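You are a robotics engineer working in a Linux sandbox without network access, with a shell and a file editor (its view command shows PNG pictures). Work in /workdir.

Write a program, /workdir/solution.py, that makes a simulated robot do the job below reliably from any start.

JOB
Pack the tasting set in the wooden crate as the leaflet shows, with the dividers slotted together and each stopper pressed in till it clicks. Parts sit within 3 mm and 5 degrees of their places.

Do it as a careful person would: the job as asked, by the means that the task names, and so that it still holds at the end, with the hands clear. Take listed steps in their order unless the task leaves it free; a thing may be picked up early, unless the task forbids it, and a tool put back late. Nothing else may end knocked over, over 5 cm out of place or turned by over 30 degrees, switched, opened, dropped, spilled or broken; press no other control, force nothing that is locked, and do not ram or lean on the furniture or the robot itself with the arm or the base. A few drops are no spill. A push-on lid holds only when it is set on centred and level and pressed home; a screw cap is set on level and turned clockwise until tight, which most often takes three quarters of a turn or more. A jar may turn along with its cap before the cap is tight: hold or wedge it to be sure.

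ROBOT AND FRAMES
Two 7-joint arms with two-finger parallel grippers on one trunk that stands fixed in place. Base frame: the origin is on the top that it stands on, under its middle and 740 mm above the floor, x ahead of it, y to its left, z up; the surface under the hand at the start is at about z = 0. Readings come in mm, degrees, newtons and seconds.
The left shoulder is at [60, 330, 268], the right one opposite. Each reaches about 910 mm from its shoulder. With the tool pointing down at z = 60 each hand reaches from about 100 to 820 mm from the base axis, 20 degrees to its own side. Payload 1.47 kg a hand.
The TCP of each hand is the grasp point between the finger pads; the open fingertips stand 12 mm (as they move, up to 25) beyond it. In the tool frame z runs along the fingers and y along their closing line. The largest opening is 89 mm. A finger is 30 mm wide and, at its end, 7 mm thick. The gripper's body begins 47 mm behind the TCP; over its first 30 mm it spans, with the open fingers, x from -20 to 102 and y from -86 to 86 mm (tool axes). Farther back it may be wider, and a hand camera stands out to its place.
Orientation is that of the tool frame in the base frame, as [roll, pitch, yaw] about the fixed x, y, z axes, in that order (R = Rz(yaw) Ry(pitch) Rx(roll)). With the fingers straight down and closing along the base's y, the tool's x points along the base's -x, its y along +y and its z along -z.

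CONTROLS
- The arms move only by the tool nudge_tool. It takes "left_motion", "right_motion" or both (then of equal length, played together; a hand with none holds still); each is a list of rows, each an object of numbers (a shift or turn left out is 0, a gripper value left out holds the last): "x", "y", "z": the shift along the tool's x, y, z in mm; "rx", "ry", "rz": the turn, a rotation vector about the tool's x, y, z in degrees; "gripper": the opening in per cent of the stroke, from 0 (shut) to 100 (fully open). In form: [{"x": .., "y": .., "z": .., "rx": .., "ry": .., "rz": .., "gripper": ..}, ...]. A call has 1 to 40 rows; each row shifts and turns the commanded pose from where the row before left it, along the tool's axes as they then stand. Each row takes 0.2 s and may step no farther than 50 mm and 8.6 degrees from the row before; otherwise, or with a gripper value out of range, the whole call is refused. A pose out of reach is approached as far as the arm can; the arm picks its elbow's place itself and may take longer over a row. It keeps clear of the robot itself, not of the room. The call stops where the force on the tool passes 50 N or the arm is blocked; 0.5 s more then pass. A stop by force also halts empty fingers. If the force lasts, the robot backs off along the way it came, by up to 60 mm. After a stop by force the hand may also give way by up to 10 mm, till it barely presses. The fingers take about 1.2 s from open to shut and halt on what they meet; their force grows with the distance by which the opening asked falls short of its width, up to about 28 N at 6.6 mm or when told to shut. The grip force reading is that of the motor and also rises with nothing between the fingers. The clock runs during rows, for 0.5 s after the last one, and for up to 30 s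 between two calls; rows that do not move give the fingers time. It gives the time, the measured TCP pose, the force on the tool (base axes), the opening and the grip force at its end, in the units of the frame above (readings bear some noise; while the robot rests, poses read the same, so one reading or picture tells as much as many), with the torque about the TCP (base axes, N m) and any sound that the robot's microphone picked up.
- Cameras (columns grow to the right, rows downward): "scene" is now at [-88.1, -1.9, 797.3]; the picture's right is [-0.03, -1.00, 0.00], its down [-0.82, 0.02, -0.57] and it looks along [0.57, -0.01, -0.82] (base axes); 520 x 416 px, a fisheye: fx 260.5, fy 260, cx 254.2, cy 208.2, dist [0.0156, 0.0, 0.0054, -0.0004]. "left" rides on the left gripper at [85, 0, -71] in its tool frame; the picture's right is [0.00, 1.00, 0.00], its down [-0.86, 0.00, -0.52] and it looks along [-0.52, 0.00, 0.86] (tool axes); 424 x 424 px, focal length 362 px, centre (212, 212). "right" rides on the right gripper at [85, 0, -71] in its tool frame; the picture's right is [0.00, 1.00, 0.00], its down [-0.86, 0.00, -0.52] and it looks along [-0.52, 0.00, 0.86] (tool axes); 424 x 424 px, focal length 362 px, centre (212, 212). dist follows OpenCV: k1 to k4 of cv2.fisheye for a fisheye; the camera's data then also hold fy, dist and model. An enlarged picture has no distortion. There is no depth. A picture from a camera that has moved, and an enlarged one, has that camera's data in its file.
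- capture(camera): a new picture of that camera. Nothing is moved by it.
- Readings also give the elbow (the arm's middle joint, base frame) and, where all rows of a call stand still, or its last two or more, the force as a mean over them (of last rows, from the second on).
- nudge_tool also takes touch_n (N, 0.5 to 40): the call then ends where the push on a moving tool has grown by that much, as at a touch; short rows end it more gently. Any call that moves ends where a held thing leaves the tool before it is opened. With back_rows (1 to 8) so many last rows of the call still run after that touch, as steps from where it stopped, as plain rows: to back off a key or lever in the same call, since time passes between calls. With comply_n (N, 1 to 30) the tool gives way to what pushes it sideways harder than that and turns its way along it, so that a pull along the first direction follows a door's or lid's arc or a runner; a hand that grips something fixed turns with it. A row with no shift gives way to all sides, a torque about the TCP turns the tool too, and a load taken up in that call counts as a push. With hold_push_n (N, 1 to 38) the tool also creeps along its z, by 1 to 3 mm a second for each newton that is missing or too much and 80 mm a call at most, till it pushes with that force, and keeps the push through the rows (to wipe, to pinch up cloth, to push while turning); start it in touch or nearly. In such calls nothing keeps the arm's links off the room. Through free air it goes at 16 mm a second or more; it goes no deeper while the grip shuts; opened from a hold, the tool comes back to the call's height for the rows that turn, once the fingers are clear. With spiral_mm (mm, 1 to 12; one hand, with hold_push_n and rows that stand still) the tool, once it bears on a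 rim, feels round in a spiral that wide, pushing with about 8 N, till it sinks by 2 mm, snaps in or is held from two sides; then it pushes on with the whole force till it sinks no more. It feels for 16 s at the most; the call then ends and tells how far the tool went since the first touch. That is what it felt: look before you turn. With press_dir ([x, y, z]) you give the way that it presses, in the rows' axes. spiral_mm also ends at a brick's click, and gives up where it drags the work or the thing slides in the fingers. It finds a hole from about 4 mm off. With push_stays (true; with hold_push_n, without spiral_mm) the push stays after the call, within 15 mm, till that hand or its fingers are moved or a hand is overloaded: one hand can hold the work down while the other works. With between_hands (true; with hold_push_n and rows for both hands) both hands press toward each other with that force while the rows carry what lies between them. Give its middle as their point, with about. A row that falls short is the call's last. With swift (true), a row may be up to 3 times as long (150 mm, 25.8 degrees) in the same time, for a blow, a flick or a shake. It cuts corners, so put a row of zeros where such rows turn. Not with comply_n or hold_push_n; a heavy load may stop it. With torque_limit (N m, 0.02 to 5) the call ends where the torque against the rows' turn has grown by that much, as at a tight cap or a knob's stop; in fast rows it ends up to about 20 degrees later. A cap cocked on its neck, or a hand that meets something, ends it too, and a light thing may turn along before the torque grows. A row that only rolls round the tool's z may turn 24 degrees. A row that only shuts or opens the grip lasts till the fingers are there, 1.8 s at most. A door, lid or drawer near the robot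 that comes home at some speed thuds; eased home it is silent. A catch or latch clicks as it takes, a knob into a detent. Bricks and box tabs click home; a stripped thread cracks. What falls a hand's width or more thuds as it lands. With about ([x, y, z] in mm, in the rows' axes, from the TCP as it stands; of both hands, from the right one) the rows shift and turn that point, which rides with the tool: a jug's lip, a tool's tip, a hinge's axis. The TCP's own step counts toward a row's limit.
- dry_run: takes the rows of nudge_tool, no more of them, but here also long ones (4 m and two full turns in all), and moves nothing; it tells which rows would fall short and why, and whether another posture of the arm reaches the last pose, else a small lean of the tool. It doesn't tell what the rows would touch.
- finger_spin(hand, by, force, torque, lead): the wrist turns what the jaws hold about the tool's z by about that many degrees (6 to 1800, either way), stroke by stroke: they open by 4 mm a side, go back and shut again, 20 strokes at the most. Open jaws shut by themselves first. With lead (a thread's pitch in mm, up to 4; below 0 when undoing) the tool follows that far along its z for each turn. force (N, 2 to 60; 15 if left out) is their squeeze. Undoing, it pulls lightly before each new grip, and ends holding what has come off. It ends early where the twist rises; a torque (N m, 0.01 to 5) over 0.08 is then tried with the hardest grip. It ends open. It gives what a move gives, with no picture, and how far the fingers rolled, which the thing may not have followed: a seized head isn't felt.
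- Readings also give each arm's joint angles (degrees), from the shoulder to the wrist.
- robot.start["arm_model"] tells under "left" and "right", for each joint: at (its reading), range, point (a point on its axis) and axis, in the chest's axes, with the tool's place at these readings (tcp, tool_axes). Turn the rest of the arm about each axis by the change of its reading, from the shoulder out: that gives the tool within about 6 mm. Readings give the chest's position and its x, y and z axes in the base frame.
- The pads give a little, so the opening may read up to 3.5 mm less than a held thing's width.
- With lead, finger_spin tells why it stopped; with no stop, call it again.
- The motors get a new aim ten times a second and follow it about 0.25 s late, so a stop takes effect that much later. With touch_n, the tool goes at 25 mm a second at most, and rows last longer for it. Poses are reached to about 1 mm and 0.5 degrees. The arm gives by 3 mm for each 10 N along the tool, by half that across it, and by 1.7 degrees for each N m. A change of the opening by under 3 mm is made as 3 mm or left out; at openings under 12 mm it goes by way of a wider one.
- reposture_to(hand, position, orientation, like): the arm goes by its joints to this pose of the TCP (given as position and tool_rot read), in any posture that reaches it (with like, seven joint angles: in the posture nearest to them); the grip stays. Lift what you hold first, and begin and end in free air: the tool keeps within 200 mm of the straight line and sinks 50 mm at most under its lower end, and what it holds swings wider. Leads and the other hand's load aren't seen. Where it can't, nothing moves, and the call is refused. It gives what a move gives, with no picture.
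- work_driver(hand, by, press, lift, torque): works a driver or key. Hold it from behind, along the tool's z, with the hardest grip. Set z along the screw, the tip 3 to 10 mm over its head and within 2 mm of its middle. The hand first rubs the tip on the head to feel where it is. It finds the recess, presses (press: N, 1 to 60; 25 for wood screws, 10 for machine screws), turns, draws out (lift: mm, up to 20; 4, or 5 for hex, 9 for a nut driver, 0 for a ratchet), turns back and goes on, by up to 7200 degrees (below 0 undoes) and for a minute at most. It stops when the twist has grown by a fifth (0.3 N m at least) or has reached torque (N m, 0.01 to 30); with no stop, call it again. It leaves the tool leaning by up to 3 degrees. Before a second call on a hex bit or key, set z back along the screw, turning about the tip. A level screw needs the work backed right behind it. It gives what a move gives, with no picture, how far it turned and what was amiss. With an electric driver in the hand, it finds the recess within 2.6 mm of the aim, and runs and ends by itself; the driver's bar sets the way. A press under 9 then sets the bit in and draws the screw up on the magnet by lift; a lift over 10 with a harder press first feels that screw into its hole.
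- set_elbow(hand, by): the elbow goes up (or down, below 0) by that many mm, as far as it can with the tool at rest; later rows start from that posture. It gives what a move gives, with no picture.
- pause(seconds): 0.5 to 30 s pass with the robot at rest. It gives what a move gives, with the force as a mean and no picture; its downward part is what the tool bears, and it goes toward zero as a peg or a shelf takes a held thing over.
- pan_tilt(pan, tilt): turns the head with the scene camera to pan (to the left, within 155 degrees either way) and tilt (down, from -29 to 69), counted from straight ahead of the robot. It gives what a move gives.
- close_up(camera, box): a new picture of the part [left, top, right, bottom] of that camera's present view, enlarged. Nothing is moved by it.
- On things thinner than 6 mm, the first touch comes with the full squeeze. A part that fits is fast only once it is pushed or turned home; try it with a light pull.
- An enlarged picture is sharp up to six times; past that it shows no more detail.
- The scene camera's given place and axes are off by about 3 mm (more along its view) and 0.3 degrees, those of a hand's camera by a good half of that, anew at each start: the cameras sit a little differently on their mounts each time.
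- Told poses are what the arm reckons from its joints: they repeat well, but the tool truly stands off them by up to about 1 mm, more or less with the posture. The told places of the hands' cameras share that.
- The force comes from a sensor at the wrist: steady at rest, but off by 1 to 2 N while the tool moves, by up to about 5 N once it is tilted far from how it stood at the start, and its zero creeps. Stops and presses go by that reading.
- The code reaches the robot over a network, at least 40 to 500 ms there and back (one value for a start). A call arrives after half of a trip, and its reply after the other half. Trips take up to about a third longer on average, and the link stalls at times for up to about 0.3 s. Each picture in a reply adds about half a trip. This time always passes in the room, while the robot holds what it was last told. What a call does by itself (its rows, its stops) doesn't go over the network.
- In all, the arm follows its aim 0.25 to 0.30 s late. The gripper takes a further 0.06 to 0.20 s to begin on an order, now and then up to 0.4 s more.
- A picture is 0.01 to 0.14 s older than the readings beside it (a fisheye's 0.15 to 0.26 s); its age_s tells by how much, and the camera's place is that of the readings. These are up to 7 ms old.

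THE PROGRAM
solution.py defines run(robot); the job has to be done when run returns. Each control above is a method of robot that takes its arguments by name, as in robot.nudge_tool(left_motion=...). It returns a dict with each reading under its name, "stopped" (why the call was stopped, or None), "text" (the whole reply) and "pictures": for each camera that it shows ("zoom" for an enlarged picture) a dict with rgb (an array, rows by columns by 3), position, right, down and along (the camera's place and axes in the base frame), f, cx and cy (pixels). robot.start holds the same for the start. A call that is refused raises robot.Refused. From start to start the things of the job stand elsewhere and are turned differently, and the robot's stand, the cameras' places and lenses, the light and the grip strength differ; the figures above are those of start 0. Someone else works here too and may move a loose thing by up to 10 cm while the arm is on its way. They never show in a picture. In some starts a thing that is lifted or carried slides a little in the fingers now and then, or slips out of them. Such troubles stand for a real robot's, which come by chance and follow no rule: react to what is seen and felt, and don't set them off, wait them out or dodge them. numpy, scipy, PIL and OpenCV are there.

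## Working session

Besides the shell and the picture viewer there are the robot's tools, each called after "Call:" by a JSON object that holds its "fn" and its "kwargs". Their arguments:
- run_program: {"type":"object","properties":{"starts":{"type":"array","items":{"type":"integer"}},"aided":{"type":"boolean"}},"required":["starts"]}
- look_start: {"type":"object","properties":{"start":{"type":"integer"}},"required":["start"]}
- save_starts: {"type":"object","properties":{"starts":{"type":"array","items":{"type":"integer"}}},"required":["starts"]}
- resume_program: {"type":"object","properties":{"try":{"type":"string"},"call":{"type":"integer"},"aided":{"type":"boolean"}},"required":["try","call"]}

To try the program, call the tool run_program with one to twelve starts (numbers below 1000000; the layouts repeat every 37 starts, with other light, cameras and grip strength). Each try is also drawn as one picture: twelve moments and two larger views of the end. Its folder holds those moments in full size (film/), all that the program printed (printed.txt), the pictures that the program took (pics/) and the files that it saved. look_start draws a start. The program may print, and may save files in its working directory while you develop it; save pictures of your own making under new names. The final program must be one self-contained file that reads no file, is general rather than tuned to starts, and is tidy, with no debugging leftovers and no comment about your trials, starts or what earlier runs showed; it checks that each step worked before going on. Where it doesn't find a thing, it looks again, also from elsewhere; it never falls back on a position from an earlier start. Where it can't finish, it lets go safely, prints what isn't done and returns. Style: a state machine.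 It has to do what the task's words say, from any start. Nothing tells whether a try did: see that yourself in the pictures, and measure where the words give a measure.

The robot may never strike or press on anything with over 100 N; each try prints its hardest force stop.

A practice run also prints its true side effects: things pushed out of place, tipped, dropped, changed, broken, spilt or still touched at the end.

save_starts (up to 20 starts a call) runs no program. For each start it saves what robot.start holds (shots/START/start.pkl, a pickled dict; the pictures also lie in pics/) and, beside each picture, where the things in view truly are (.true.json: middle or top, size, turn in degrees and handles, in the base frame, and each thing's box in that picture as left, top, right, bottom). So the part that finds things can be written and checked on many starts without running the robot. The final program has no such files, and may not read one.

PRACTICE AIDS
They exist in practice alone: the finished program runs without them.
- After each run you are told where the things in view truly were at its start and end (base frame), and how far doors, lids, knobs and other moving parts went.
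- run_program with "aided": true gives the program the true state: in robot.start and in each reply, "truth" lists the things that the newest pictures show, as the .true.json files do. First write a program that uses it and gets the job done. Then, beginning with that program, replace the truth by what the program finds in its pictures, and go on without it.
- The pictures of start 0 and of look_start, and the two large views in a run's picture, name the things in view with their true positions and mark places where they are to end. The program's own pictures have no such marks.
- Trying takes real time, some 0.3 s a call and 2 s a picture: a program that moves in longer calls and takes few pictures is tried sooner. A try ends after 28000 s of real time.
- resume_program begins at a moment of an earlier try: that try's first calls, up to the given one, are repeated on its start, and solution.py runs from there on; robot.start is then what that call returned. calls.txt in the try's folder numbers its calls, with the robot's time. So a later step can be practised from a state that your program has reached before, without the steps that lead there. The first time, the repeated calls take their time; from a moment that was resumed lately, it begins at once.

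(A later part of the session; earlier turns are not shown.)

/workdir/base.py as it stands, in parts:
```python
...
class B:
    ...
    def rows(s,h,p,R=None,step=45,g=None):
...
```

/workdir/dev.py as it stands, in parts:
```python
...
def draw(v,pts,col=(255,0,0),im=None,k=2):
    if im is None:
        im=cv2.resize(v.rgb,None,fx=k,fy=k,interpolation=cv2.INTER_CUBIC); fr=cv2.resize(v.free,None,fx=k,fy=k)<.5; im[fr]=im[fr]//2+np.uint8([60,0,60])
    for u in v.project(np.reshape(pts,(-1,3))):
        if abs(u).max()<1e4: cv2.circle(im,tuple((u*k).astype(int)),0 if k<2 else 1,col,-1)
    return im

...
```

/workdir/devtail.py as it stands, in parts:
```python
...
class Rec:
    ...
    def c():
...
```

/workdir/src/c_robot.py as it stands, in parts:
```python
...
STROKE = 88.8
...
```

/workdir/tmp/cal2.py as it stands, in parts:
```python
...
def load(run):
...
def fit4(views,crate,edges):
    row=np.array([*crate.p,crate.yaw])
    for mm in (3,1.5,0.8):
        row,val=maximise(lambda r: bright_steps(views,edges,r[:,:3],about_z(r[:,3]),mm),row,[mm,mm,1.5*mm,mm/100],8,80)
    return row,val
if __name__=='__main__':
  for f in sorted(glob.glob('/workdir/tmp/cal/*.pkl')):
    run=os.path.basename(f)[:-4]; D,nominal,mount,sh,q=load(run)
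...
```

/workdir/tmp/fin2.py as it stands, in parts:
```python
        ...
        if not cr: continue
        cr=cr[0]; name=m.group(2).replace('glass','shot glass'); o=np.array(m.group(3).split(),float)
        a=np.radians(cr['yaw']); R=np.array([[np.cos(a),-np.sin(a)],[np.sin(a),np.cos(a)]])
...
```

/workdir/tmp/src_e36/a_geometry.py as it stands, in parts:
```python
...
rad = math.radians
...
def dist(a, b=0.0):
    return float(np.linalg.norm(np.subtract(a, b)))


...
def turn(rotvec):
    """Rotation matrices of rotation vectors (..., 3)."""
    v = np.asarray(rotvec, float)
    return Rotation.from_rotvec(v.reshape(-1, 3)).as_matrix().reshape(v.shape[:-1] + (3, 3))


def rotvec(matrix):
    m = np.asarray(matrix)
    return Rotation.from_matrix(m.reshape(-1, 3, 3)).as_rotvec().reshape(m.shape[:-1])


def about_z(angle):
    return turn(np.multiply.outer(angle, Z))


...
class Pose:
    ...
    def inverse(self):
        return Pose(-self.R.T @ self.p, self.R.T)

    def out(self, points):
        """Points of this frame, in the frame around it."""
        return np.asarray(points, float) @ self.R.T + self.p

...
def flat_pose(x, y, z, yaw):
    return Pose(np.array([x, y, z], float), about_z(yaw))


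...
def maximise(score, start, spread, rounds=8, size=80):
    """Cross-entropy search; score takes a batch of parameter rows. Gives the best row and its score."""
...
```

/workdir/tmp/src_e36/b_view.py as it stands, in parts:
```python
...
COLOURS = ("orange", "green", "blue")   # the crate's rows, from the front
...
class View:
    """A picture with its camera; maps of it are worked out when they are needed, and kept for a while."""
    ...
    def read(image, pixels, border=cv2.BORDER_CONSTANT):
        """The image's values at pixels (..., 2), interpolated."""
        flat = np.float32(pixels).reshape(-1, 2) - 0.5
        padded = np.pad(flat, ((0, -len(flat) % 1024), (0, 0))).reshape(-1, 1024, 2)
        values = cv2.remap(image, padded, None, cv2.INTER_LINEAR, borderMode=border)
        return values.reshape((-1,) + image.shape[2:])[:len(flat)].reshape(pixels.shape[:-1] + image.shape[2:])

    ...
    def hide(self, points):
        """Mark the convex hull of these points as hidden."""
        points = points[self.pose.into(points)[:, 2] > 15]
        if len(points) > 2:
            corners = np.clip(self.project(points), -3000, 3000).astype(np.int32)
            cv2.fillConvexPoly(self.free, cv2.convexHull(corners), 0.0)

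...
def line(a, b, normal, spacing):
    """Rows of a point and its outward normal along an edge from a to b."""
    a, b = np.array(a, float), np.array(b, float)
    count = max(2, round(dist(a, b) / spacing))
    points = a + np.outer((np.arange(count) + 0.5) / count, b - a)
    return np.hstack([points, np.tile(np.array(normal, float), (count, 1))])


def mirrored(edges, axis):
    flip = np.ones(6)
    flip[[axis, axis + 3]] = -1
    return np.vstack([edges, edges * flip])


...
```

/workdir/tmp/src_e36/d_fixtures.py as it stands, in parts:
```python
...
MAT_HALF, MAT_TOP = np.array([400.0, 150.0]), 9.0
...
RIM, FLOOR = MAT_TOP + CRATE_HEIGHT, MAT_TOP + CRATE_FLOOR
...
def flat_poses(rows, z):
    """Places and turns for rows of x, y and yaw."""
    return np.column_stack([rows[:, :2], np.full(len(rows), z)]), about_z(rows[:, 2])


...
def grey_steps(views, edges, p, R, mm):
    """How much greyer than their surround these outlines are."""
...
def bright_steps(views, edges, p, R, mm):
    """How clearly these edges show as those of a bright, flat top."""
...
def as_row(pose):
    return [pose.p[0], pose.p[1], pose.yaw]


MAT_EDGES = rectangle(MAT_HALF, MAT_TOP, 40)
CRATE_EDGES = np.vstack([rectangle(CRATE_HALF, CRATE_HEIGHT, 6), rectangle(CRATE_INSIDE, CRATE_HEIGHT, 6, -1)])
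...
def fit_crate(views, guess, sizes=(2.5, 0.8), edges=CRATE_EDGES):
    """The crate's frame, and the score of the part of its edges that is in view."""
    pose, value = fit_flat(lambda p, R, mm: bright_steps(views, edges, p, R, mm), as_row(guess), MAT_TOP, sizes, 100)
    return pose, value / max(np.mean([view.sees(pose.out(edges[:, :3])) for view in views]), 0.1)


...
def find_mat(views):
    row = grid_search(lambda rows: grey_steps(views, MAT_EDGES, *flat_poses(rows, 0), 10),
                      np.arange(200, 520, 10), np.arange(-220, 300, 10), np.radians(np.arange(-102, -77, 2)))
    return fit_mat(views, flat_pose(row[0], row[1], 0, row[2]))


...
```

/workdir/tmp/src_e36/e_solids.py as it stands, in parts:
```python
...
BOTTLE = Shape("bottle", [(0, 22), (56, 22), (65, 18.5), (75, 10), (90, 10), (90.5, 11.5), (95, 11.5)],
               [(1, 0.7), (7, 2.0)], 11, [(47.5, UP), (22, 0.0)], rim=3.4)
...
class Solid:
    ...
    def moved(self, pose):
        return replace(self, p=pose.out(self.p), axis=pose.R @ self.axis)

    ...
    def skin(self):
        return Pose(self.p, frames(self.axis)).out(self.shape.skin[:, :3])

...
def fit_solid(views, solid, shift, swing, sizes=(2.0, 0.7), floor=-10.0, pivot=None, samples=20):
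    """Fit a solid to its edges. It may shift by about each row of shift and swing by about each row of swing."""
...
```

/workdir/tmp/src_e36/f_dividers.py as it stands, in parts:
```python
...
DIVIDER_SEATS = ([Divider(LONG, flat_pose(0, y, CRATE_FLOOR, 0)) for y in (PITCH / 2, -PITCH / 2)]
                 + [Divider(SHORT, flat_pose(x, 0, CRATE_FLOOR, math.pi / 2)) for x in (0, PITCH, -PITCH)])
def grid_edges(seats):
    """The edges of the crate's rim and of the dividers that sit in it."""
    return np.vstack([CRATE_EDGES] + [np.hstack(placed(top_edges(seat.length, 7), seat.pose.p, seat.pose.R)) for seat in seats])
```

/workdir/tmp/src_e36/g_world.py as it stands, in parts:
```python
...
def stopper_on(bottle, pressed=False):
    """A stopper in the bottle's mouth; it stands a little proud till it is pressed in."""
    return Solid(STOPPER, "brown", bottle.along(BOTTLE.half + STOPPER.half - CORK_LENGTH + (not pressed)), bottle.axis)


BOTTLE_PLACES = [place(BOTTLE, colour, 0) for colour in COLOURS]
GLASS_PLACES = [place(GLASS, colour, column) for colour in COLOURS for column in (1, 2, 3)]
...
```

```bash
cd /workdir && python3 tmp/cal2.py 2>&1 | cut -c1-120
```

```text
042_start197 shift [-0.2  0.1 -1.2] q0.94 f 362.5
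    survey yaw   -0 d 481 seen 0.59 q0.54 err [ 1.5 -0.3 -0.7] cam [ 0.3 -1.6  0.2]
    survey yaw    0 d 423 seen 0.56 q0.55 err [ 1.  -0.1 -0.6] cam [ 0.1 -1.2  0.2]
    review yaw    0 d 333 seen 0.82 q0.52 err [ 1.1 -0.  -0.5] cam [ 0.  -1.2 -0.4]
    review yaw  120 d 331 seen 0.81 q0.56 err [1.  0.7 0.3] cam [ 1.2  0.1 -0.3]
    review yaw -140 d 332 seen 0.81 q0.61 err [ 1.3  0.2 -0.3] cam [-0.7  0.7  0.9]
042_start198 shift [-2.3  0.1  1.3] q1.00 f 362.5
    survey yaw   -0 d 485 seen 0.79 q0.60 err [ 0.3  0.8 -0. ] cam [-0.8 -0.3 -0.1]
    survey yaw    0 d 421 seen 0.68 q0.63 err [ 0.2  1.6 -1.3] cam [-1.6 -0.7  1.1]
    survey yaw   -0 d 469 seen 0.35 q0.65 err [-13.4  13.5 -48.2] cam [-13.6  -5.6  49.7]
    review yaw -180 d 329 seen 0.82 q0.56 err [-0.5 -0.5  0.2] cam [-0.5 -0.3 -0.5]
    review yaw   60 d 329 seen 0.82 q0.60 err [-1.2  0.  -1.4] cam [-1.1 -0.5  1.4]
    review yaw  -60 d 327 seen 0.81 q0.61 err [ 0.8  1.  -0.3] cam [-1.2  0.1  0.5]
042_start199 shift [-1.2  0.   1.1] q0.97 f 362.5
    survey yaw    0 d 478 seen 0.59 q0.54 err [1.7 1.8 0. ] cam [-1.8 -1.6 -0.5]
    survey yaw   -0 d 420 seen 0.55 q0.57 err [-0.1  1.2 -0.8] cam [-1.1 -0.2  0.7]
    review yaw   40 d 330 seen 0.85 q0.55 err [ 0.2  0.7 -0.5] cam [-0.5 -0.8  0. ]
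    review yaw  -80 d 330 seen 0.84 q0.63 err [1.3 1.1 1. ] cam [-1.5  1.3 -0.2]
    review yaw  160 d 329 seen 0.85 q0.61 err [ 0.6  1.  -0.4] cam [ 1.1 -0.1  0.5]
042_start200 shift [ 1.2 -0.4 -1.9] q1.01 f 362.5
    survey yaw   -0 d 460 seen 0.87 q0.65 err [-0.6 -1.4 -1.2] cam [1.4 0.2 1.3]
    survey yaw    0 d 437 seen 0.41 q0.64 err [ -4.1   0.2 -28.6] cam [-0.4 -6.8 28.1]
    survey yaw    0 d 453 seen 0.33 q0.67 err [ -9.1   5.8 -56.2] cam [ -6.1 -12.6  55.5]
    review yaw  180 d 333 seen 0.81 q0.55 err [-0.1 -0.6 -0.1] cam [-0.6 -0.1 -0. ]
    review yaw   60 d 334 seen 0.81 q0.60 err [ 0.1 -1.2  1.2] cam [ 0.6  1.5 -0.3]
    review yaw  -60 d 335 seen 0.81 q0.65 err [-1.2 -0.4 -0.2] cam [1.3 0.1 0.3]
042_start201 shift [-1.4 -1.5  0.6] q0.95 f 362.5
    survey yaw    0 d 465 seen 0.86 q0.62 err [-0.4  0.6 -0.3] cam [-0.6  0.3  0.4]
    survey yaw   -0 d 424 seen 0.54 q0.64 err [-0.5  0.8 -0.7] cam [-0.8  0.2  0.8]
    review yaw -180 d 330 seen 0.82 q0.55 err [0.9 1.3 0.5] cam [1.3 1.  0.2]
    review yaw   60 d 331 seen 0.81 q0.61 err [0.2 0.4 0.1] cam [-0.  -0.2 -0.3]
    review yaw  -60 d 330 seen 0.81 q0.65 err [0.2 1.1 0.5] cam [-0.7  1.   0.2]
042_start206 shift [-2.7 -1.8  4.9] q0.87 f 362.5
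    survey yaw    0 d 471 seen 1.00 q0.60 err [ 0.2 -0.2 -0.7] cam [ 0.2 -0.4  0.6]
    survey yaw   -0 d 442 seen 0.42 q0.69 err [-13.1  -4.2 -49.5] cam [ 4.1 -6.3 50.8]
    survey yaw   -0 d 430 seen 0.46 q0.69 err [-13.3  -1.  -48.6] cam [ 1.  -5.8 50. ]
    review yaw  -60 d 326 seen 0.81 q0.64 err [ 0.3  0.2 -0.4] cam [-0.3 -0.2  0.3]
    review yaw   60 d 326 seen 0.81 q0.63 err [-0.1 -0.3  0.1] cam [0.1 0.3 0.1]
    review yaw  180 d 325 seen 0.81 q0.60 err [ 0.3 -0.4  0.5] cam [-0.4  0.5 -0.2]
042_start207 shift [-1.8  1.4  0.5] q0.92 f 362.5
    survey yaw   -0 d 556 seen 0.39 q0.55 err [ 0.8 -0.8 -1.3] cam [ 0.8 -1.3  0.9]
    survey yaw   -0 d 457 seen 0.89 q0.60 err [ 0.4 -0.6 -1.1] cam [ 0.6 -0.7  0.9]
    survey yaw    0 d 426 seen 0.54 q0.60 err [ 0.4 -0.5 -1.2] cam [ 0.5 -0.8  1. ]
    review yaw -160 d 330 seen 0.78 q0.56 err [ 0.4 -0.4 -0.9] cam [-0.5 -0.4  0.9]
    review yaw   80 d 330 seen 0.84 q0.59 err [ 0.  -0.4  0.1] cam [0.1 0.4 0.2]
    review yaw  -40 d 331 seen 0.81 q0.58 err [-0.3 -0.3 -0.8] cam [ 0.4 -0.4  0.7]
042_start212 shift [ 0.3 -0.3 -0.7] q1.02 f 362.5
    survey yaw   -0 d 460 seen 0.91 q0.64 err [-1.4 -0.3 -0. ] cam [0.3 1.3 0.5]
    survey yaw   -0 d 435 seen 0.41 q0.62 err [ -5.4   1.9 -32.4] cam [-2.  -7.  32.1]
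    survey yaw    0 d 453 seen 0.33 q0.67 err [ -8.1   5.5 -41.5] cam [-5.5 -8.1 41.5]
    review yaw   40 d 333 seen 0.85 q0.63 err [-0.1 -0.2  0.7] cam [ 0.1  0.6 -0.4]
    review yaw  -80 d 332 seen 0.84 q0.68 err [0.2 1.2 0.1] cam [-0.4  1.   0.6]
    review yaw  160 d 332 seen 0.84 q0.61 err [ 0.7 -0.5 -0.1] cam [-0.2  0.6  0.6]
043_start198 shift [-2.3  0.1  1.3] q0.99 f 362.5
    survey yaw    0 d 485 seen 0.79 q0.60 err [0.2 1.1 0.1] cam [-1.1 -0.2 -0.1]
    survey yaw   -0 d 422 seen 0.68 q0.63 err [-0.1  1.6 -1.2] cam [-1.6 -0.3  1.2]
    survey yaw    0 d 469 seen 0.35 q0.66 err [-13.4  13.5 -47.3] cam [-13.6  -5.2  48.9]
    review yaw  -40 d 328 seen 0.81 q0.63 err [ 0.1  1.4 -0.4] cam [-1.1  0.4  0.8]
    review yaw   80 d 329 seen 0.84 q0.61 err [-0.8  0.8 -0.9] cam [-1.  -1.   0.3]
    review yaw -160 d 329 seen 0.79 q0.61 err [ 0.2 -0.2 -0.4] cam [-0.2 -0.2  0.4]
043_start214 shift [-0.3  1.5  0.8] q0.98 f 362.5
    survey yaw    0 d 500 seen 0.61 q0.54 err [-0.4  1.4  1.3] cam [-1.4  0.8 -1.1]
    survey yaw   -0 d 420 seen 0.70 q0.57 err [-2.4  1.  -1.4] cam [-1.   1.7  2.2]
    survey yaw    0 d 494 seen 0.31 q0.61 err [-11.3  13.3 -35.3] cam [-13.5  -2.6  36.9]
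    review yaw  160 d 332 seen 0.84 q0.61 err [-1.4 -0.4 -1. ] cam [-0.8 -1.6 -0. ]
    review yaw   40 d 330 seen 0.85 q0.57 err [-2.1  0.4 -1. ] cam [-1.7  0.4  1.6]
    review yaw  -80 d 329 seen 0.84 q0.64 err [-1.2  0.5 -0.3] cam [1.1 0.4 0.7]
043_start215 shift [-1.2 -0.3 -0.4] q0.94 f 362.5
    survey yaw    0 d 479 seen 0.58 q0.58 err [0.6 0.1 0. ] cam [-0.1 -0.5 -0.2]
    survey yaw    0 d 422 seen 0.54 q0.60 err [ 0.1  0.5 -0.8] cam [-0.5 -0.4  0.7]
    review yaw  -20 d 332 seen 0.79 q0.62 err [ 0.4  0.2 -0.3] cam [-0.4 -0.4  0. ]
    review yaw  100 d 330 seen 0.85 q0.61 err [ 0.9 -0.4 -0. ] cam [0.8 0.4 0.4]
    review yaw -140 d 331 seen 0.81 q0.63 err [ 0.7 -0.   0.1] cam [-0.5  0.5  0.3]
043_start217 shift [ 0.2 -2.1  0.7] q0.97 f 362.5
    survey yaw   -0 d 458 seen 0.90 q0.61 err [-1.9 -1.1 -2. ] cam [1.1 1.2 2.5]
    survey yaw    0 d 433 seen 0.39 q0.66 err [ -5.7   0.8 -33.2] cam [-0.7 -7.3 32.9]
    survey yaw   -0 d 451 seen 0.33 q0.67 err [ -7.8   3.  -49.8] cam [ -3.1 -11.5  49.1]
    review yaw  -20 d 329 seen 0.79 q0.59 err [-2.4 -1.5 -3.1] cam [ 2.2 -0.6  3.5]
    review yaw  100 d 329 seen 0.84 q0.59 err [-0.9 -1.3 -1.8] cam [-1.1 -0.2  2.1]
    review yaw -140 d 331 seen 0.81 q0.57 err [-0.9 -1.6 -4.5] cam [-0.6 -4.2  2.3]
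043_start218 shift [ 3.2 -0.7 -3.6] q0.92 f 362.5
    survey yaw    0 d 464 seen 0.90 q0.55 err [ 0.  -0.2 -0.3] cam [ 0.2 -0.1  0.3]
    survey yaw    0 d 431 seen 0.50 q0.57 err [ 0.7  0.8 -0.4] cam [-0.8 -0.8  0.1]
    review yaw -180 d 335 seen 0.79 q0.59 err [ 1.7 -0.1 -0.1] cam [-0.1  1.3  1.2]
    review yaw   60 d 335 seen 0.82 q0.53 err [ 0.7 -0.3  0.7] cam [ 0.7  0.4 -0.6]
    review yaw  -60 d 336 seen 0.80 q0.58 err [ 0.4  0.2 -0. ] cam [-0.4 -0.   0. ]
043_start220 shift [-1.8 -0.2  2. ] q1.01 f 362.5
    survey yaw   -0 d 455 seen 0.94 q0.62 err [ 0.3  1.3 -0.2] cam [-1.3 -0.4  0.1]
    survey yaw   -0 d 432 seen 0.39 q0.67 err [ -4.5   2.6 -29. ] cam [-2.5 -6.7 28.6]
    survey yaw   -0 d 450 seen 0.33 q0.66 err [ -5.5   4.8 -44.7] cam [ -4.7 -11.7  43.5]
    review yaw  -20 d 329 seen 0.79 q0.64 err [0.  0.9 0.3] cam [-0.9  0.4 -0.1]
    review yaw  100 d 329 seen 0.85 q0.61 err [ 0.6 -0.2  0.1] cam [0.6 0.3 0.1]
    review yaw -140 d 328 seen 0.81 q0.65 err [1.5 0.2 1.1] cam [-0.8  1.7 -0. ]
043_start221 shift [-0.8  1.7 -1.6] q1.04 f 362.5
    survey yaw   -0 d 481 seen 0.59 q0.61 err [-0.3  0.8 -0.2] cam [-0.8  0.2  0.3]
    survey yaw   -0 d 424 seen 0.56 q0.60 err [-0.1  0.6 -1.1] cam [-0.6 -0.3  1. ]
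    review yaw  -60 d 332 seen 0.82 q0.68 err [-0.8  0.3 -1.1] cam [ 0.5 -0.2  1.3]
    review yaw   60 d 332 seen 0.81 q0.63 err [-0.9 -0.3 -0.7] cam [-0.7  0.1  1. ]
    review yaw -180 d 332 seen 0.82 q0.64 err [-0.8 -0.7 -0.9] cam [-0.7 -1.2  0.2]
043_start247 shift [ 0.7  0.8 -1.6] q0.93 f 362.5
    survey yaw   -0 d 468 seen 0.85 q0.59 err [ 1.8  0.2 -1.1] cam [-0.2 -2.   0.5]
    survey yaw    0 d 426 seen 0.56 q0.57 err [ 1.4 -0.4 -1. ] cam [ 0.4 -1.7  0.4]
    review yaw   -0 d 333 seen 0.82 q0.57 err [ 0.6 -0.7 -0.6] cam [ 0.7 -0.9  0.1]
    review yaw -160 d 332 seen 0.78 q0.66 err [ 0.1 -0.9 -0.6] cam [-0.9 -0.5  0.3]
    review yaw  100 d 333 seen 0.85 q0.61 err [ 0.2 -0.3 -0.4] cam [ 0.2 -0.   0.5]
```

```bash
cd /workdir && cat > tmp/cal3.py <<'EOF'
exec(open('/workdir/tmp/cal2.py').read().split("if __name__")[0])
def fit6(views,crate,edges,row):
    row=np.r_[row,0,0]
    def Rs(r): return about_z(r[:,3])@turn(np.column_stack([r[:,4],r[:,5],0*r[:,4]]))
    for mm in (1.5,0.8):
        row,val=maximise(lambda r: bright_steps(views,edges,r[:,:3],Rs(r),mm),row,[mm/2,mm/2,mm,mm/200,.004,.004],8,100)
    return Pose(row[:3],Rs(row[None])[0])
res={}
for f in sorted(glob.glob('/workdir/tmp/cal/*.pkl')):
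    run=os.path.basename(f)[:-4]; D,nominal,mount,sh,q=load(run)
    rv=[s for s in D['shots'] if s['state']=='review']; rv=[s for s in rv if s['k0']==rv[-1]['k0']]
    T=rv[-1]['truth']; t=[t for t in T if 'crate' in t['name']][0]; c=flat_pose(*t['centre'][:2],MAT_TOP,rad(t['yaw'])); edges=grid_edges(DIVIDER_SEATS)
    poses={'3':[], '4':[], '6':[]}
    for s in rv:
        v=copy(s['view']); v.free=v.free.copy()
        for pl in BOTTLE_PLACES+GLASS_PLACES:
            sk=pl.moved(c).skin(); v.hide(sk[sk[:,2]>RIM-5])
        for pl in BOTTLE_PLACES: v.hide(stopper_on(pl.moved(c),True).skin())
        c3=fit_crate([v],c,(3,1.5,0.8),edges)[0]; row,_=fit4([v],c3,edges)
        for k,p in (('3',c3),('4',Pose(row[:3],about_z(row[3]))),('6',fit6([v],c3,edges,row))): poses[k].append(c@p.inverse()@v.pose)
    line_=run
    for k in poses:
        views=[s['view'] for s in rv]
        for v,p in zip(views,poses[k]): v.pose=p
        E=[]
        for pl in BOTTLE_PLACES+GLASS_PLACES:
            so=pl.moved(c); tt=[t for t in T if t['name']==str(pl).replace('glass','shot glass') and dist(t['centre'][:2],so.p[:2])<9]
            if not tt: continue
            shown=stopper_on(so,True) if pl.shape is BOTTLE else so
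            seen,val=fit_solid(views,shown,3*np.eye(3)[:2],[],(0.8,0.7),RIM,samples=250)
            E.append(np.r_[(seen.p-tt[0]['centre'])[:2],pl.shape is BOTTLE,COLOURS.index(pl.colour),pl.p[0]])
        E=np.array(E); res.setdefault(k,[]).append(E); line_+=' | %s: mean %s max %.1f'%(k,E[:,:2].mean(0),np.hypot(*E[:,:2].T).max())
    print(line_,flush=True)
pickle.dump(res,open('/workdir/tmp/cal3.res','wb'))
for k,Es in res.items():
    E=np.vstack(Es); W=np.vstack([e[:,:2]-e[:,:2].mean(0) for e in Es])
    print(k,'mean',E[:,:2].mean(0).round(2).tolist(),'sd',E[:,:2].std(0).round(2).tolist(),'within',W.std(0).round(2).tolist(),'bottles',E[E[:,2]==1,:2].mean(0).round(2).tolist(),E[E[:,2]==1,:2].std(0).round(2).tolist(), [E[(E[:,2]==0)&(E[:,3]==j),:2].mean(0).round(2).tolist() for j in range(3)])
EOF
time python3 tmp/cal3.py 2>&1 | cut -c1-200
```

```text
042_start197 | 3: mean [-0.8 -0.1] max 1.6 | 4: mean [-0.8 -0.1] max 1.7 | 6: mean [-0.8 -0. ] max 1.4
042_start198 | 3: mean [ 0.1 -0.3] max 1.0 | 4: mean [ 0.  -0.6] max 1.6 | 6: mean [ 0.2 -0.6] max 1.7
042_start199 | 3: mean [-0.8 -0.4] max 1.7 | 4: mean [-0.8 -0.3] max 2.0 | 6: mean [-1.  -0.5] max 2.2
042_start200 | 3: mean [0.  0.9] max 1.6 | 4: mean [0.  0.9] max 1.5 | 6: mean [0.  1.1] max 1.8
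042_start201 | 3: mean [-0.3 -0.1] max 1.1 | 4: mean [-0.3 -0.1] max 1.0 | 6: mean [-0.4 -0.3] max 1.5
042_start206 | 3: mean [-0.2  0.5] max 2.8 | 4: mean [-0.1  0.3] max 2.5 | 6: mean [-0.4  0.3] max 1.5
042_start207 | 3: mean [ 0.2 -0.2] max 1.2 | 4: mean [ 0.2 -0.1] max 1.0 | 6: mean [0.1 0. ] max 1.0
042_start212 | 3: mean [-0.3  0. ] max 1.1 | 4: mean [-0.2 -0.1] max 1.1 | 6: mean [-0.2  0.1] max 1.1
043_start198 | 3: mean [-0.2 -0.9] max 1.3 | 4: mean [-0.1 -0.9] max 1.5 | 6: mean [-0.1 -0.8] max 1.4
043_start214 | 3: mean [ 0.3 -0.1] max 1.1 | 4: mean [ 0.3 -0.1] max 0.9 | 6: mean [ 0.3 -0.3] max 1.4
043_start215 | 3: mean [-0.8 -0.1] max 1.6 | 4: mean [-0.8 -0.1] max 1.7 | 6: mean [-0.8 -0.1] max 1.7
043_start217 | 3: mean [0.2 1.7] max 3.5 | 4: mean [0.5 1.1] max 1.8 | 6: mean [0.1 1. ] max 1.7
043_start218 | 3: mean [-0.1  0.3] max 1.2 | 4: mean [-0.1  0.3] max 1.2 | 6: mean [-0.2  0.4] max 1.4
043_start220 | 3: mean [ 0.  -0.1] max 0.8 | 4: mean [-0.1 -0.1] max 0.7 | 6: mean [ 0.  -0.1] max 0.7
043_start221 | 3: mean [-0.   0.2] max 0.6 | 4: mean [-0.   0.4] max 0.8 | 6: mean [-0.   0.3] max 0.9
043_start247 | 3: mean [-0.   0.5] max 1.6 | 4: mean [0.1 0.5] max 2.4 | 6: mean [0.2 0.8] max 2.6
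3 mean [-0.16, 0.12] sd [0.58, 0.75] within [0.47, 0.49] bottles [-0.12, 0.01] [0.62, 0.53] [[0.22, -0.09], [-0.2, 0.18], [-0.29, 0.24]]
4 mean [-0.15, 0.07] sd [0.62, 0.64] within [0.5, 0.42] bottles [-0.14, 0.08] [0.6, 0.56] [[0.25, -0.17], [-0.22, 0.07], [-0.22, 0.13]]
6 mean [-0.18, 0.09] sd [0.62, 0.68] within [0.49, 0.42] bottles [-0.21, -0.03] [0.68, 0.57] [[0.19, -0.09], [-0.22, 0.17], [-0.25, 0.21]]
real	1m32.145s
user	1m31.732s
sys	0m0.402s
```

```bash
cd /workdir && for r in 043_start217 043_start215 043_start220; do echo $r; grep -A3 "STATE seat_solid" runs/$r/log.txt | grep lower | awk '{printf "%s ",$3}'; echo; grep "fit track" runs/$r/log.txt | grep -o "err \[.*\]" | tr '\n' ' ' | sed 's/  */ /g; s/err //g'; echo; done
```

```text
043_start217
-1.0 0.7 0.4 -0.9 -0.1 -1.5 -0.2 -0.8 -0.9 -0.1 -0.2 -0.2 
[-0.4 0. -0.5] [-1.6 2.8 -1.6] [-3.1 0.4 -0.5] [-1.9 -0.8 -1. ] [-1.6 -0.2 -3.9] [-2.9 2.3 -0.5] [-1.2 0.7 0. ] [-1.3 0.8 0. ] [-2.1 -0.4 0. ] [-2.9 0.6 0. ] [ 46.1 -325.6 -6. ] [-2.7 1. 0. ] [ -63.5 -364.9 -6. ] [-2.1 -0.8 0.7] [-1.9 0.6 -1.7] [-1.9 -1.5 0. ] [-1.5 -0.1 0.6] [-2.3 0.4 -1.6] [-2. -1.1 0. ] 
043_start215
0.3 0.0 0.2 0.1 -0.4 -0.1 0.2 -1.0 -0.0 0.3 0.2 -0.1 
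[ 0.1 0.2 -0.5] [-0.2 -0.8 -0.2] [ 0.3 0.4 -0.3] [ 0.5 -0.1 -0.5] [-0.4 -0.3 -0.9] [-0. 3.9 -0.6] [ 0.1 -0.6 -0.5] [0.2 0.1 0. ] [0.5 0.1 0. ] [0.3 0.3 0. ] [-0.1 0.4 0. ] [-0.2 0.7 0. ] [ 47.5 -330.6 -6. ] [-0.4 1. 0. ] [0.8 0.5 0. ] [-206.2 -313.1 -15. ] [ 0.3 -0.2 -0.2] [0.3 0.8 0. ] [-0.3 -0.3 -1. ] [-0.2 0.3 -0.9] [ 0. -0.3 0. ] 
043_start220
-0.1 0.8 0.3 -0.1 0.0 -0.3 -0.0 0.6 0.2 0.1 0.3 -0.1 
[ 0.3 -1.3 -0.5] [-0.2 -1. 0.2] [ 0.5 -1.6 0.3] [ 0.5 -0.8 -0.5] [0.7 0.1 0. ] [ 1. -0.2 0. ] [0.6 0.2 0. ] [ 0.7 -0.1 0. ] [ 0.7 -0.1 0. ] [-0.2 -0.2 0. ] [0.7 0. 0. ] [ 47.7 -328.2 -6. ] [-133.6 -265.7 -15. ] [ 100.1 -338.4 -6. ] [-1. 0.1 1.1] [1.7 0.7 0.2] [1.1 0.2 0. ] 
```

```bash
cd /workdir && cat > tmp/cal4.py <<'EOF'
exec(open('/workdir/tmp/cal2.py').read().split("if __name__")[0])
ims=[]
for run in ('043_start217','043_start215'):
    D,nominal,mount,sh,q=load(run)
    print(run,sh,q,nominal.p,np.degrees(rotvec(nominal.R)),{k:v for k,v in D['shots'][0]['pic'].items() if k!='rgb'}, D['shots'][0]['read']['right_finger_gap'])
    y = STROKE / 2
    edges = mirrored(np.vstack([line((11, y + 0.7, 12), (-10, y + 0.7, 12), (0, -0.7, 0.7), 1.2),
                                line((-15, y + 0.2, 6), (-15, y + 0.25, -15), (-0.7, -0.7, 0), 1.2),
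                                line((16, y + 6.7, 9), (16, y + 6.7, 2), Y, 0.6),
                                line((14.2, y + 3, 11.5), (14.2, y + 6, 11.5), Z, 0.2)]), 1)
    v=View(D['shots'][2]['pic']); v.pose=mount
    im=draw(v,edges[::2,:3],k=3); ims.append(im[800:])
Image.fromarray(np.vstack(ims)).save('/workdir/tmp/m.png')
EOF
python3 tmp/cal4.py | cut -c1-600
```

```text
043_start217 [ 0.2 -2.1  0.7] 0.9661715626716614 [ 84.5   0.7 -70.4] [-24.4 -24.4  87.6] {'position': array([ 220. , -599.6,  429.8]), 'right': array([-1.,  0., -0.]), 'down': array([0. , 0.9, 0.4]), 'along': array([ 0. ,  0.4, -0.9]), 'f': 362.5, 'cx': 212.0, 'cy': 212.0, 'age_s': 0.084} 88.8
043_start215 [-1.2 -0.3 -0.4] 0.9442674517631531 [ 84.7   0.4 -70.3] [-24.3 -24.4  87.6] {'position': array([ 220.2, -600. ,  430.2]), 'right': array([-1.,  0., -0.]), 'down': array([0. , 0.9, 0.4]), 'along': array([ 0. ,  0.4, -0.9]), 'f': 362.5, 'cx': 212.0, 'cy': 212.0, 'age_s': 0.054} 88.8
```

View /workdir/tmp/m.png

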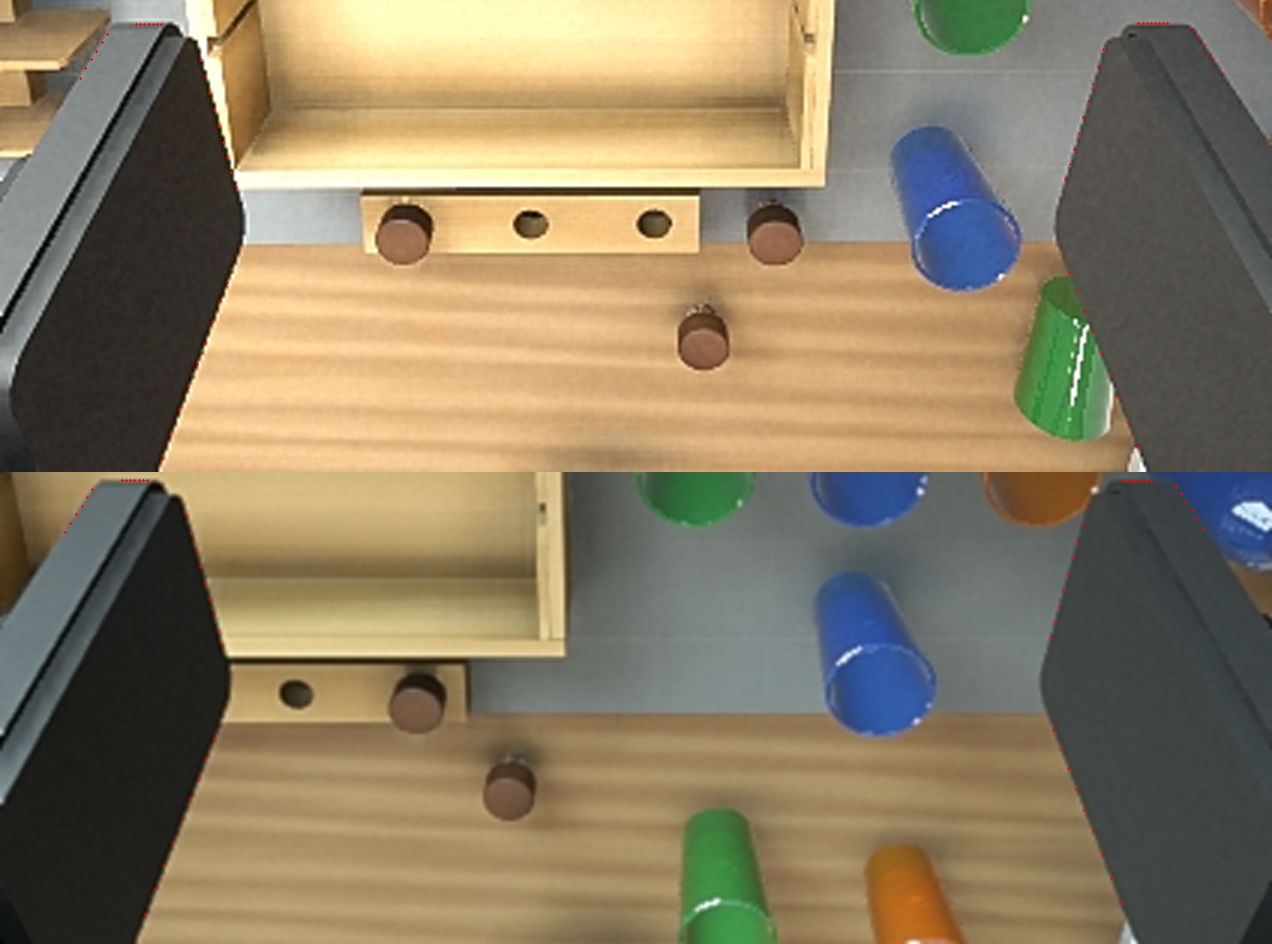

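```bash
cd /workdir && cat > tmp/cal5.py <<'EOF'
exec(open('/workdir/tmp/cal2.py').read().split("if __name__")[0])
PIV=np.array([0,0,2.])
def joint(shots,crate,mat,edges,mode):
    "rows: 3 rot about the fingertips (tool frame), dz, crate xy yaw, mat xy yaw"
    def score(rows,mm):
        total=0
        R=turn(rows[:,:3])
        for s in shots:
            v,t=s['v'],s['tool']
            # moving the camera by C == moving the world by C^-1
            Ri=t.R@R.swapaxes(1,2)@t.R.T; c=t.out(PIV)
            def mv(p,Rm): return (Ri@(p-c)[...,None])[...,0]+c+rows[:,3:4]*Z, Ri@Rm
            total=total+bright_steps([v],edges,*mv(*flat_poses(rows[:,4:7],MAT_TOP)),mm)
            if mat: total=total+WM*grey_steps([v],MAT_EDGES,*mv(*flat_poses(rows[:,7:],0)),mm)
        return total/len(shots)-PR*((rows[:,:3]/rad(.2))**2).sum(1)
    row=np.r_[0,0,0,0,as_row(crate),as_row(mat or crate)]
    sp=np.array([.004,.004,.004,1.5,1,1,.004,1,1,.002])*[*[mode!='z' and mode!='-']*3,'z' in mode,1,1,1,*[mat is not None]*3]
    for mm,k in ((1.5,1),(0.8,.5)): row,val=maximise(lambda r:score(r,mm),row,sp*k,10,150)
    return row,val
WM=1; PR=0.0002
for f in sorted(glob.glob('/workdir/tmp/cal/*%s.pkl'%(sys.argv[1] if len(sys.argv)>1 else ''))):
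    run=os.path.basename(f)[:-4]; D,nominal,mount,sh,q=load(run); print(run)
    rv=[s for s in D['shots'] if s['state']=='review']; rv=[s for s in rv if s['k0']==rv[-1]['k0']]
    T=rv[-1]['truth']; t=[t for t in T if 'crate' in t['name']][0]; c=flat_pose(*t['centre'][:2],MAT_TOP,rad(t['yaw'])); edges=grid_edges(DIVIDER_SEATS)
    for s in rv:
        v=s['v']=copy(s['view']); v.free=v.free.copy()
        for pl in BOTTLE_PLACES+GLASS_PLACES:
            sk=pl.moved(c).skin(); v.hide(sk[sk[:,2]>RIM-5])
    for mode in ('-','z','r','rz'):
        row,val=joint(rv,c,None,edges,mode); print('  review %2s'%mode,np.degrees(row[:3]).round(2).tolist(),'dz %.1f'%row[3],row[4:6]-c.p[:2],'%.4f'%val)
    sv=[s for s in D['shots'] if s['state']=='survey']
    for s in sv: s['v']=s['view']
    t=[t for t in sv[3]['truth'] or [] if 'crate' in t['name']] or [t for t in D['start']['truth'] if 'crate' in t['name']]; t=t[0]; c=flat_pose(*t['centre'][:2],MAT_TOP,rad(t['yaw']))
    mat=find_mat([s['v'] for s in sv])[0]
    for mode in ('-','z','r'):
        row,val=joint(sv,c,mat,CRATE_EDGES,mode); print('  survey %2s'%mode,np.degrees(row[:3]).round(2).tolist(),'dz %.1f'%row[3],row[4:6]-c.p[:2],'%.4f'%val,flush=True)
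EOF
time python3 tmp/cal5.py 2>&1 | cut -c1-100 | grep -v "review  -\|survey  -" | paste - - - - - - | sed 's/  */ /g; s/\t/|/g; s/review/R/g; s/survey/S/g'
```

```text
042_start197| R z [0.0, 0.0, 0.0] dz -0.4 [1.3 0.1] 0.4583| R r [0.03, -0.07, -0.07] dz 0.0 [1.4 0.1] 0.4583| R rz [0.02, -0.04, -0.05] dz -0.2 [1.3 0.1] 0.4584| S z [0.0, 0.0, 0.0] dz -1.2 [ 1.1 -0.2] 0.2712| S r [0.03, -0.25, 0.07] dz 0.0 [ 0.2 -0.1] 0.2751
042_start198| R z [0.0, 0.0, 0.0] dz -0.1 [-0.1 0.3] 0.4335| R r [-0.36, -0.03, 0.32] dz 0.0 [-0.1 0.4] 0.4771| R rz [-0.33, 0.14, 0.18] dz -1.0 [-0.1 0.3] 0.4815| S z [0.0, 0.0, 0.0] dz -1.4 [-0.3 1.4] 0.3613| S r [-0.32, -0.09, 0.11] dz 0.0 [ 0.2 -0.2] 0.3734
042_start199| R z [0.0, 0.0, 0.0] dz 0.2 [0.8 1.2] 0.4860| R r [-0.02, 0.06, -0.12] dz 0.0 [0.7 1.2] 0.4901| R rz [-0.04, 0.14, -0.07] dz -0.5 [0.7 1.2] 0.4910| S z [0.0, 0.0, 0.0] dz -1.9 [0.5 1.5] 0.2679| S r [-0.06, -0.24, -0.3] dz 0.0 [-0.7 0.6] 0.2814
042_start200| R z [0.0, 0.0, 0.0] dz 1.0 [-0.7 -0.6] 0.4686| R r [0.06, 0.22, 0.18] dz 0.0 [-0.8 -0.7] 0.4915| R rz [0.06, 0.27, 0.17] dz -0.4 [-0.8 -0.7] 0.4921| S z [0.0, 0.0, 0.0] dz 0.3 [-0.3 -1.2] 0.3703| S r [0.19, -0.01, 0.17] dz 0.0 [-0.3 0.1] 0.3888
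042_start201| R z [0.0, 0.0, 0.0] dz 0.9 [0.3 0.8] 0.5118| R r [0.07, 0.19, -0.05] dz 0.0 [0.4 0.8] 0.5196| R rz [0.07, 0.19, -0.07] dz 0.0 [0.4 0.8] 0.5195| S z [0.0, 0.0, 0.0] dz -0.9 [-0.6 0.7] 0.3383| S r [-0.03, -0.06, 0.05] dz 0.0 [-0.6 0.5] 0.3370
042_start206| R z [0.0, 0.0, 0.0] dz 0.4 [ 0.3 -0.3] 0.4964| R r [-0.05, 0.09, -0.12] dz 0.0 [ 0.3 -0.3] 0.5027| R rz [-0.07, 0.12, -0.08] dz -0.2 [ 0.3 -0.2] 0.5030| S z [0.0, 0.0, 0.0] dz -0.8 [ 0.1 -0.1] 0.4221| S r [-0.09, -0.15, 0.01] dz 0.0 [-0.3 -0.5] 0.4296
042_start207| R z [0.0, 0.0, 0.0] dz -0.3 [-0. -0.5] 0.4668| R r [0.03, -0.02, -0.05] dz 0.0 [-0. -0.5] 0.4658| R rz [0.01, 0.13, 0.01] dz -0.9 [ 0. -0.5] 0.4692| S z [0.0, 0.0, 0.0] dz -0.7 [ 0.4 -0.6] 0.3985| S r [0.0, -0.18, 0.06] dz 0.0 [-0.3 -0.5] 0.4078
042_start212| R z [0.0, 0.0, 0.0] dz 1.0 [0.2 0.1] 0.5163| R r [-0.09, 0.23, 0.06] dz 0.0 [0.1 0.2] 0.5331| R rz [-0.09, 0.32, 0.07] dz -0.5 [0.2 0.2] 0.5345| S z [0.0, 0.0, 0.0] dz 0.7 [-1.1 -0. ] 0.3377| S r [-0.04, 0.08, 0.2] dz 0.0 [-0.8 0.1] 0.3468
043_start198| R z [0.0, 0.0, 0.0] dz -0.1 [-0. 0.7] 0.4388| R r [-0.34, -0.03, 0.17] dz 0.0 [-0. 0.8] 0.4938| R rz [-0.33, 0.1, 0.13] dz -0.9 [-0. 0.7] 0.4977| S z [0.0, 0.0, 0.0] dz -1.4 [-0.5 1.5] 0.3634| S r [-0.29, -0.14, 0.08] dz 0.0 [-0.4 0. ] 0.3723
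043_start214| R z [0.0, 0.0, 0.0] dz -0.4 [-1.6 0.2] 0.4945| R r [-0.19, -0.04, 0.11] dz 0.0 [-1.7 0.3] 0.5051| R rz [-0.17, 0.15, 0.07] dz -1.2 [-1.6 0.4] 0.5113| S z [0.0, 0.0, 0.0] dz -0.5 [-1.6 0.8] 0.3096| S r [0.01, -0.0, -0.19] dz 0.0 [-1.8 0.7] 0.3176
043_start215| R z [0.0, 0.0, 0.0] dz 0.2 [ 0.7 -0. ] 0.5018| R r [-0.03, 0.06, 0.06] dz 0.0 [ 0.8 -0.1] 0.5032| R rz [-0.02, 0.11, 0.05] dz -0.4 [ 0.7 -0.1] 0.5037| S z [0.0, 0.0, 0.0] dz -0.8 [0.2 0.4] 0.2857| S r [-0.07, -0.12, 0.04] dz 0.0 [-0.2 -0. ] 0.2869
043_start217| R z [0.0, 0.0, 0.0] dz -2.9 [-1.4 -2.2] 0.4522| R r [0.08, -0.47, -0.07] dz 0.0 [-1.5 -2.7] 0.3996| R rz [0.09, 0.22, -0.15] dz -3.9 [-1.4 -2.3] 0.4604| S z [0.0, 0.0, 0.0] dz -0.3 [-1.1 -1.3] 0.3721| S r [0.21, 0.01, 0.04] dz 0.0 [-0.9 -0.2] 0.3812
043_start218| R z [0.0, 0.0, 0.0] dz 0.8 [ 0.8 -0.1] 0.4468| R r [0.07, 0.18, -0.13] dz 0.0 [ 0.9 -0.2] 0.4520| R rz [0.07, 0.27, -0.11] dz -0.5 [ 0.9 -0.2] 0.4526| S z [0.0, 0.0, 0.0] dz -0.4 [0.2 0. ] 0.3017| S r [0.03, -0.07, 0.19] dz 0.0 [0.1 0.4] 0.3076
043_start220| R z [0.0, 0.0, 0.0] dz 1.2 [0.8 0.5] 0.4954| R r [-0.13, 0.26, 0.0] dz 0.0 [0.8 0.3] 0.5131| R rz [-0.12, 0.24, -0.01] dz 0.1 [0.8 0.3] 0.5132| S z [0.0, 0.0, 0.0] dz -0.5 [0.1 0.9] 0.3545| S r [0.1, -0.01, -0.28] dz 0.0 [0. 1.1] 0.3698
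043_start221| R z [0.0, 0.0, 0.0] dz -0.7 [-0.8 -0.3] 0.5214| R r [-0.06, -0.1, -0.07] dz 0.0 [-0.8 -0.3] 0.5203| R rz [-0.07, 0.1, -0.05] dz -1.1 [-0.8 -0.3] 0.5276| S z [0.0, 0.0, 0.0] dz -1.7 [-0.7 0.8] 0.3347| S r [-0.08, -0.15, -0.01] dz 0.0 [-1. 0.2] 0.3300
043_start247| R z [0.0, 0.0, 0.0] dz -0.9 [ 0.4 -0.7] 0.4970| R r [-0.06, -0.17, 0.15] dz 0.0 [ 0.4 -0.7] 0.5000| R rz [-0.06, -0.14, 0.14] dz -0.2 [ 0.4 -0.7] 0.5002| S z [0.0, 0.0, 0.0] dz -1.8 [1.4 0. ] 0.3467| S r [-0.07, -0.33, 0.0] dz 0.0 [ 0.2 -0.5] 0.3523
real	1m47.288s
user	1m45.214s
sys	0m3.639s
```

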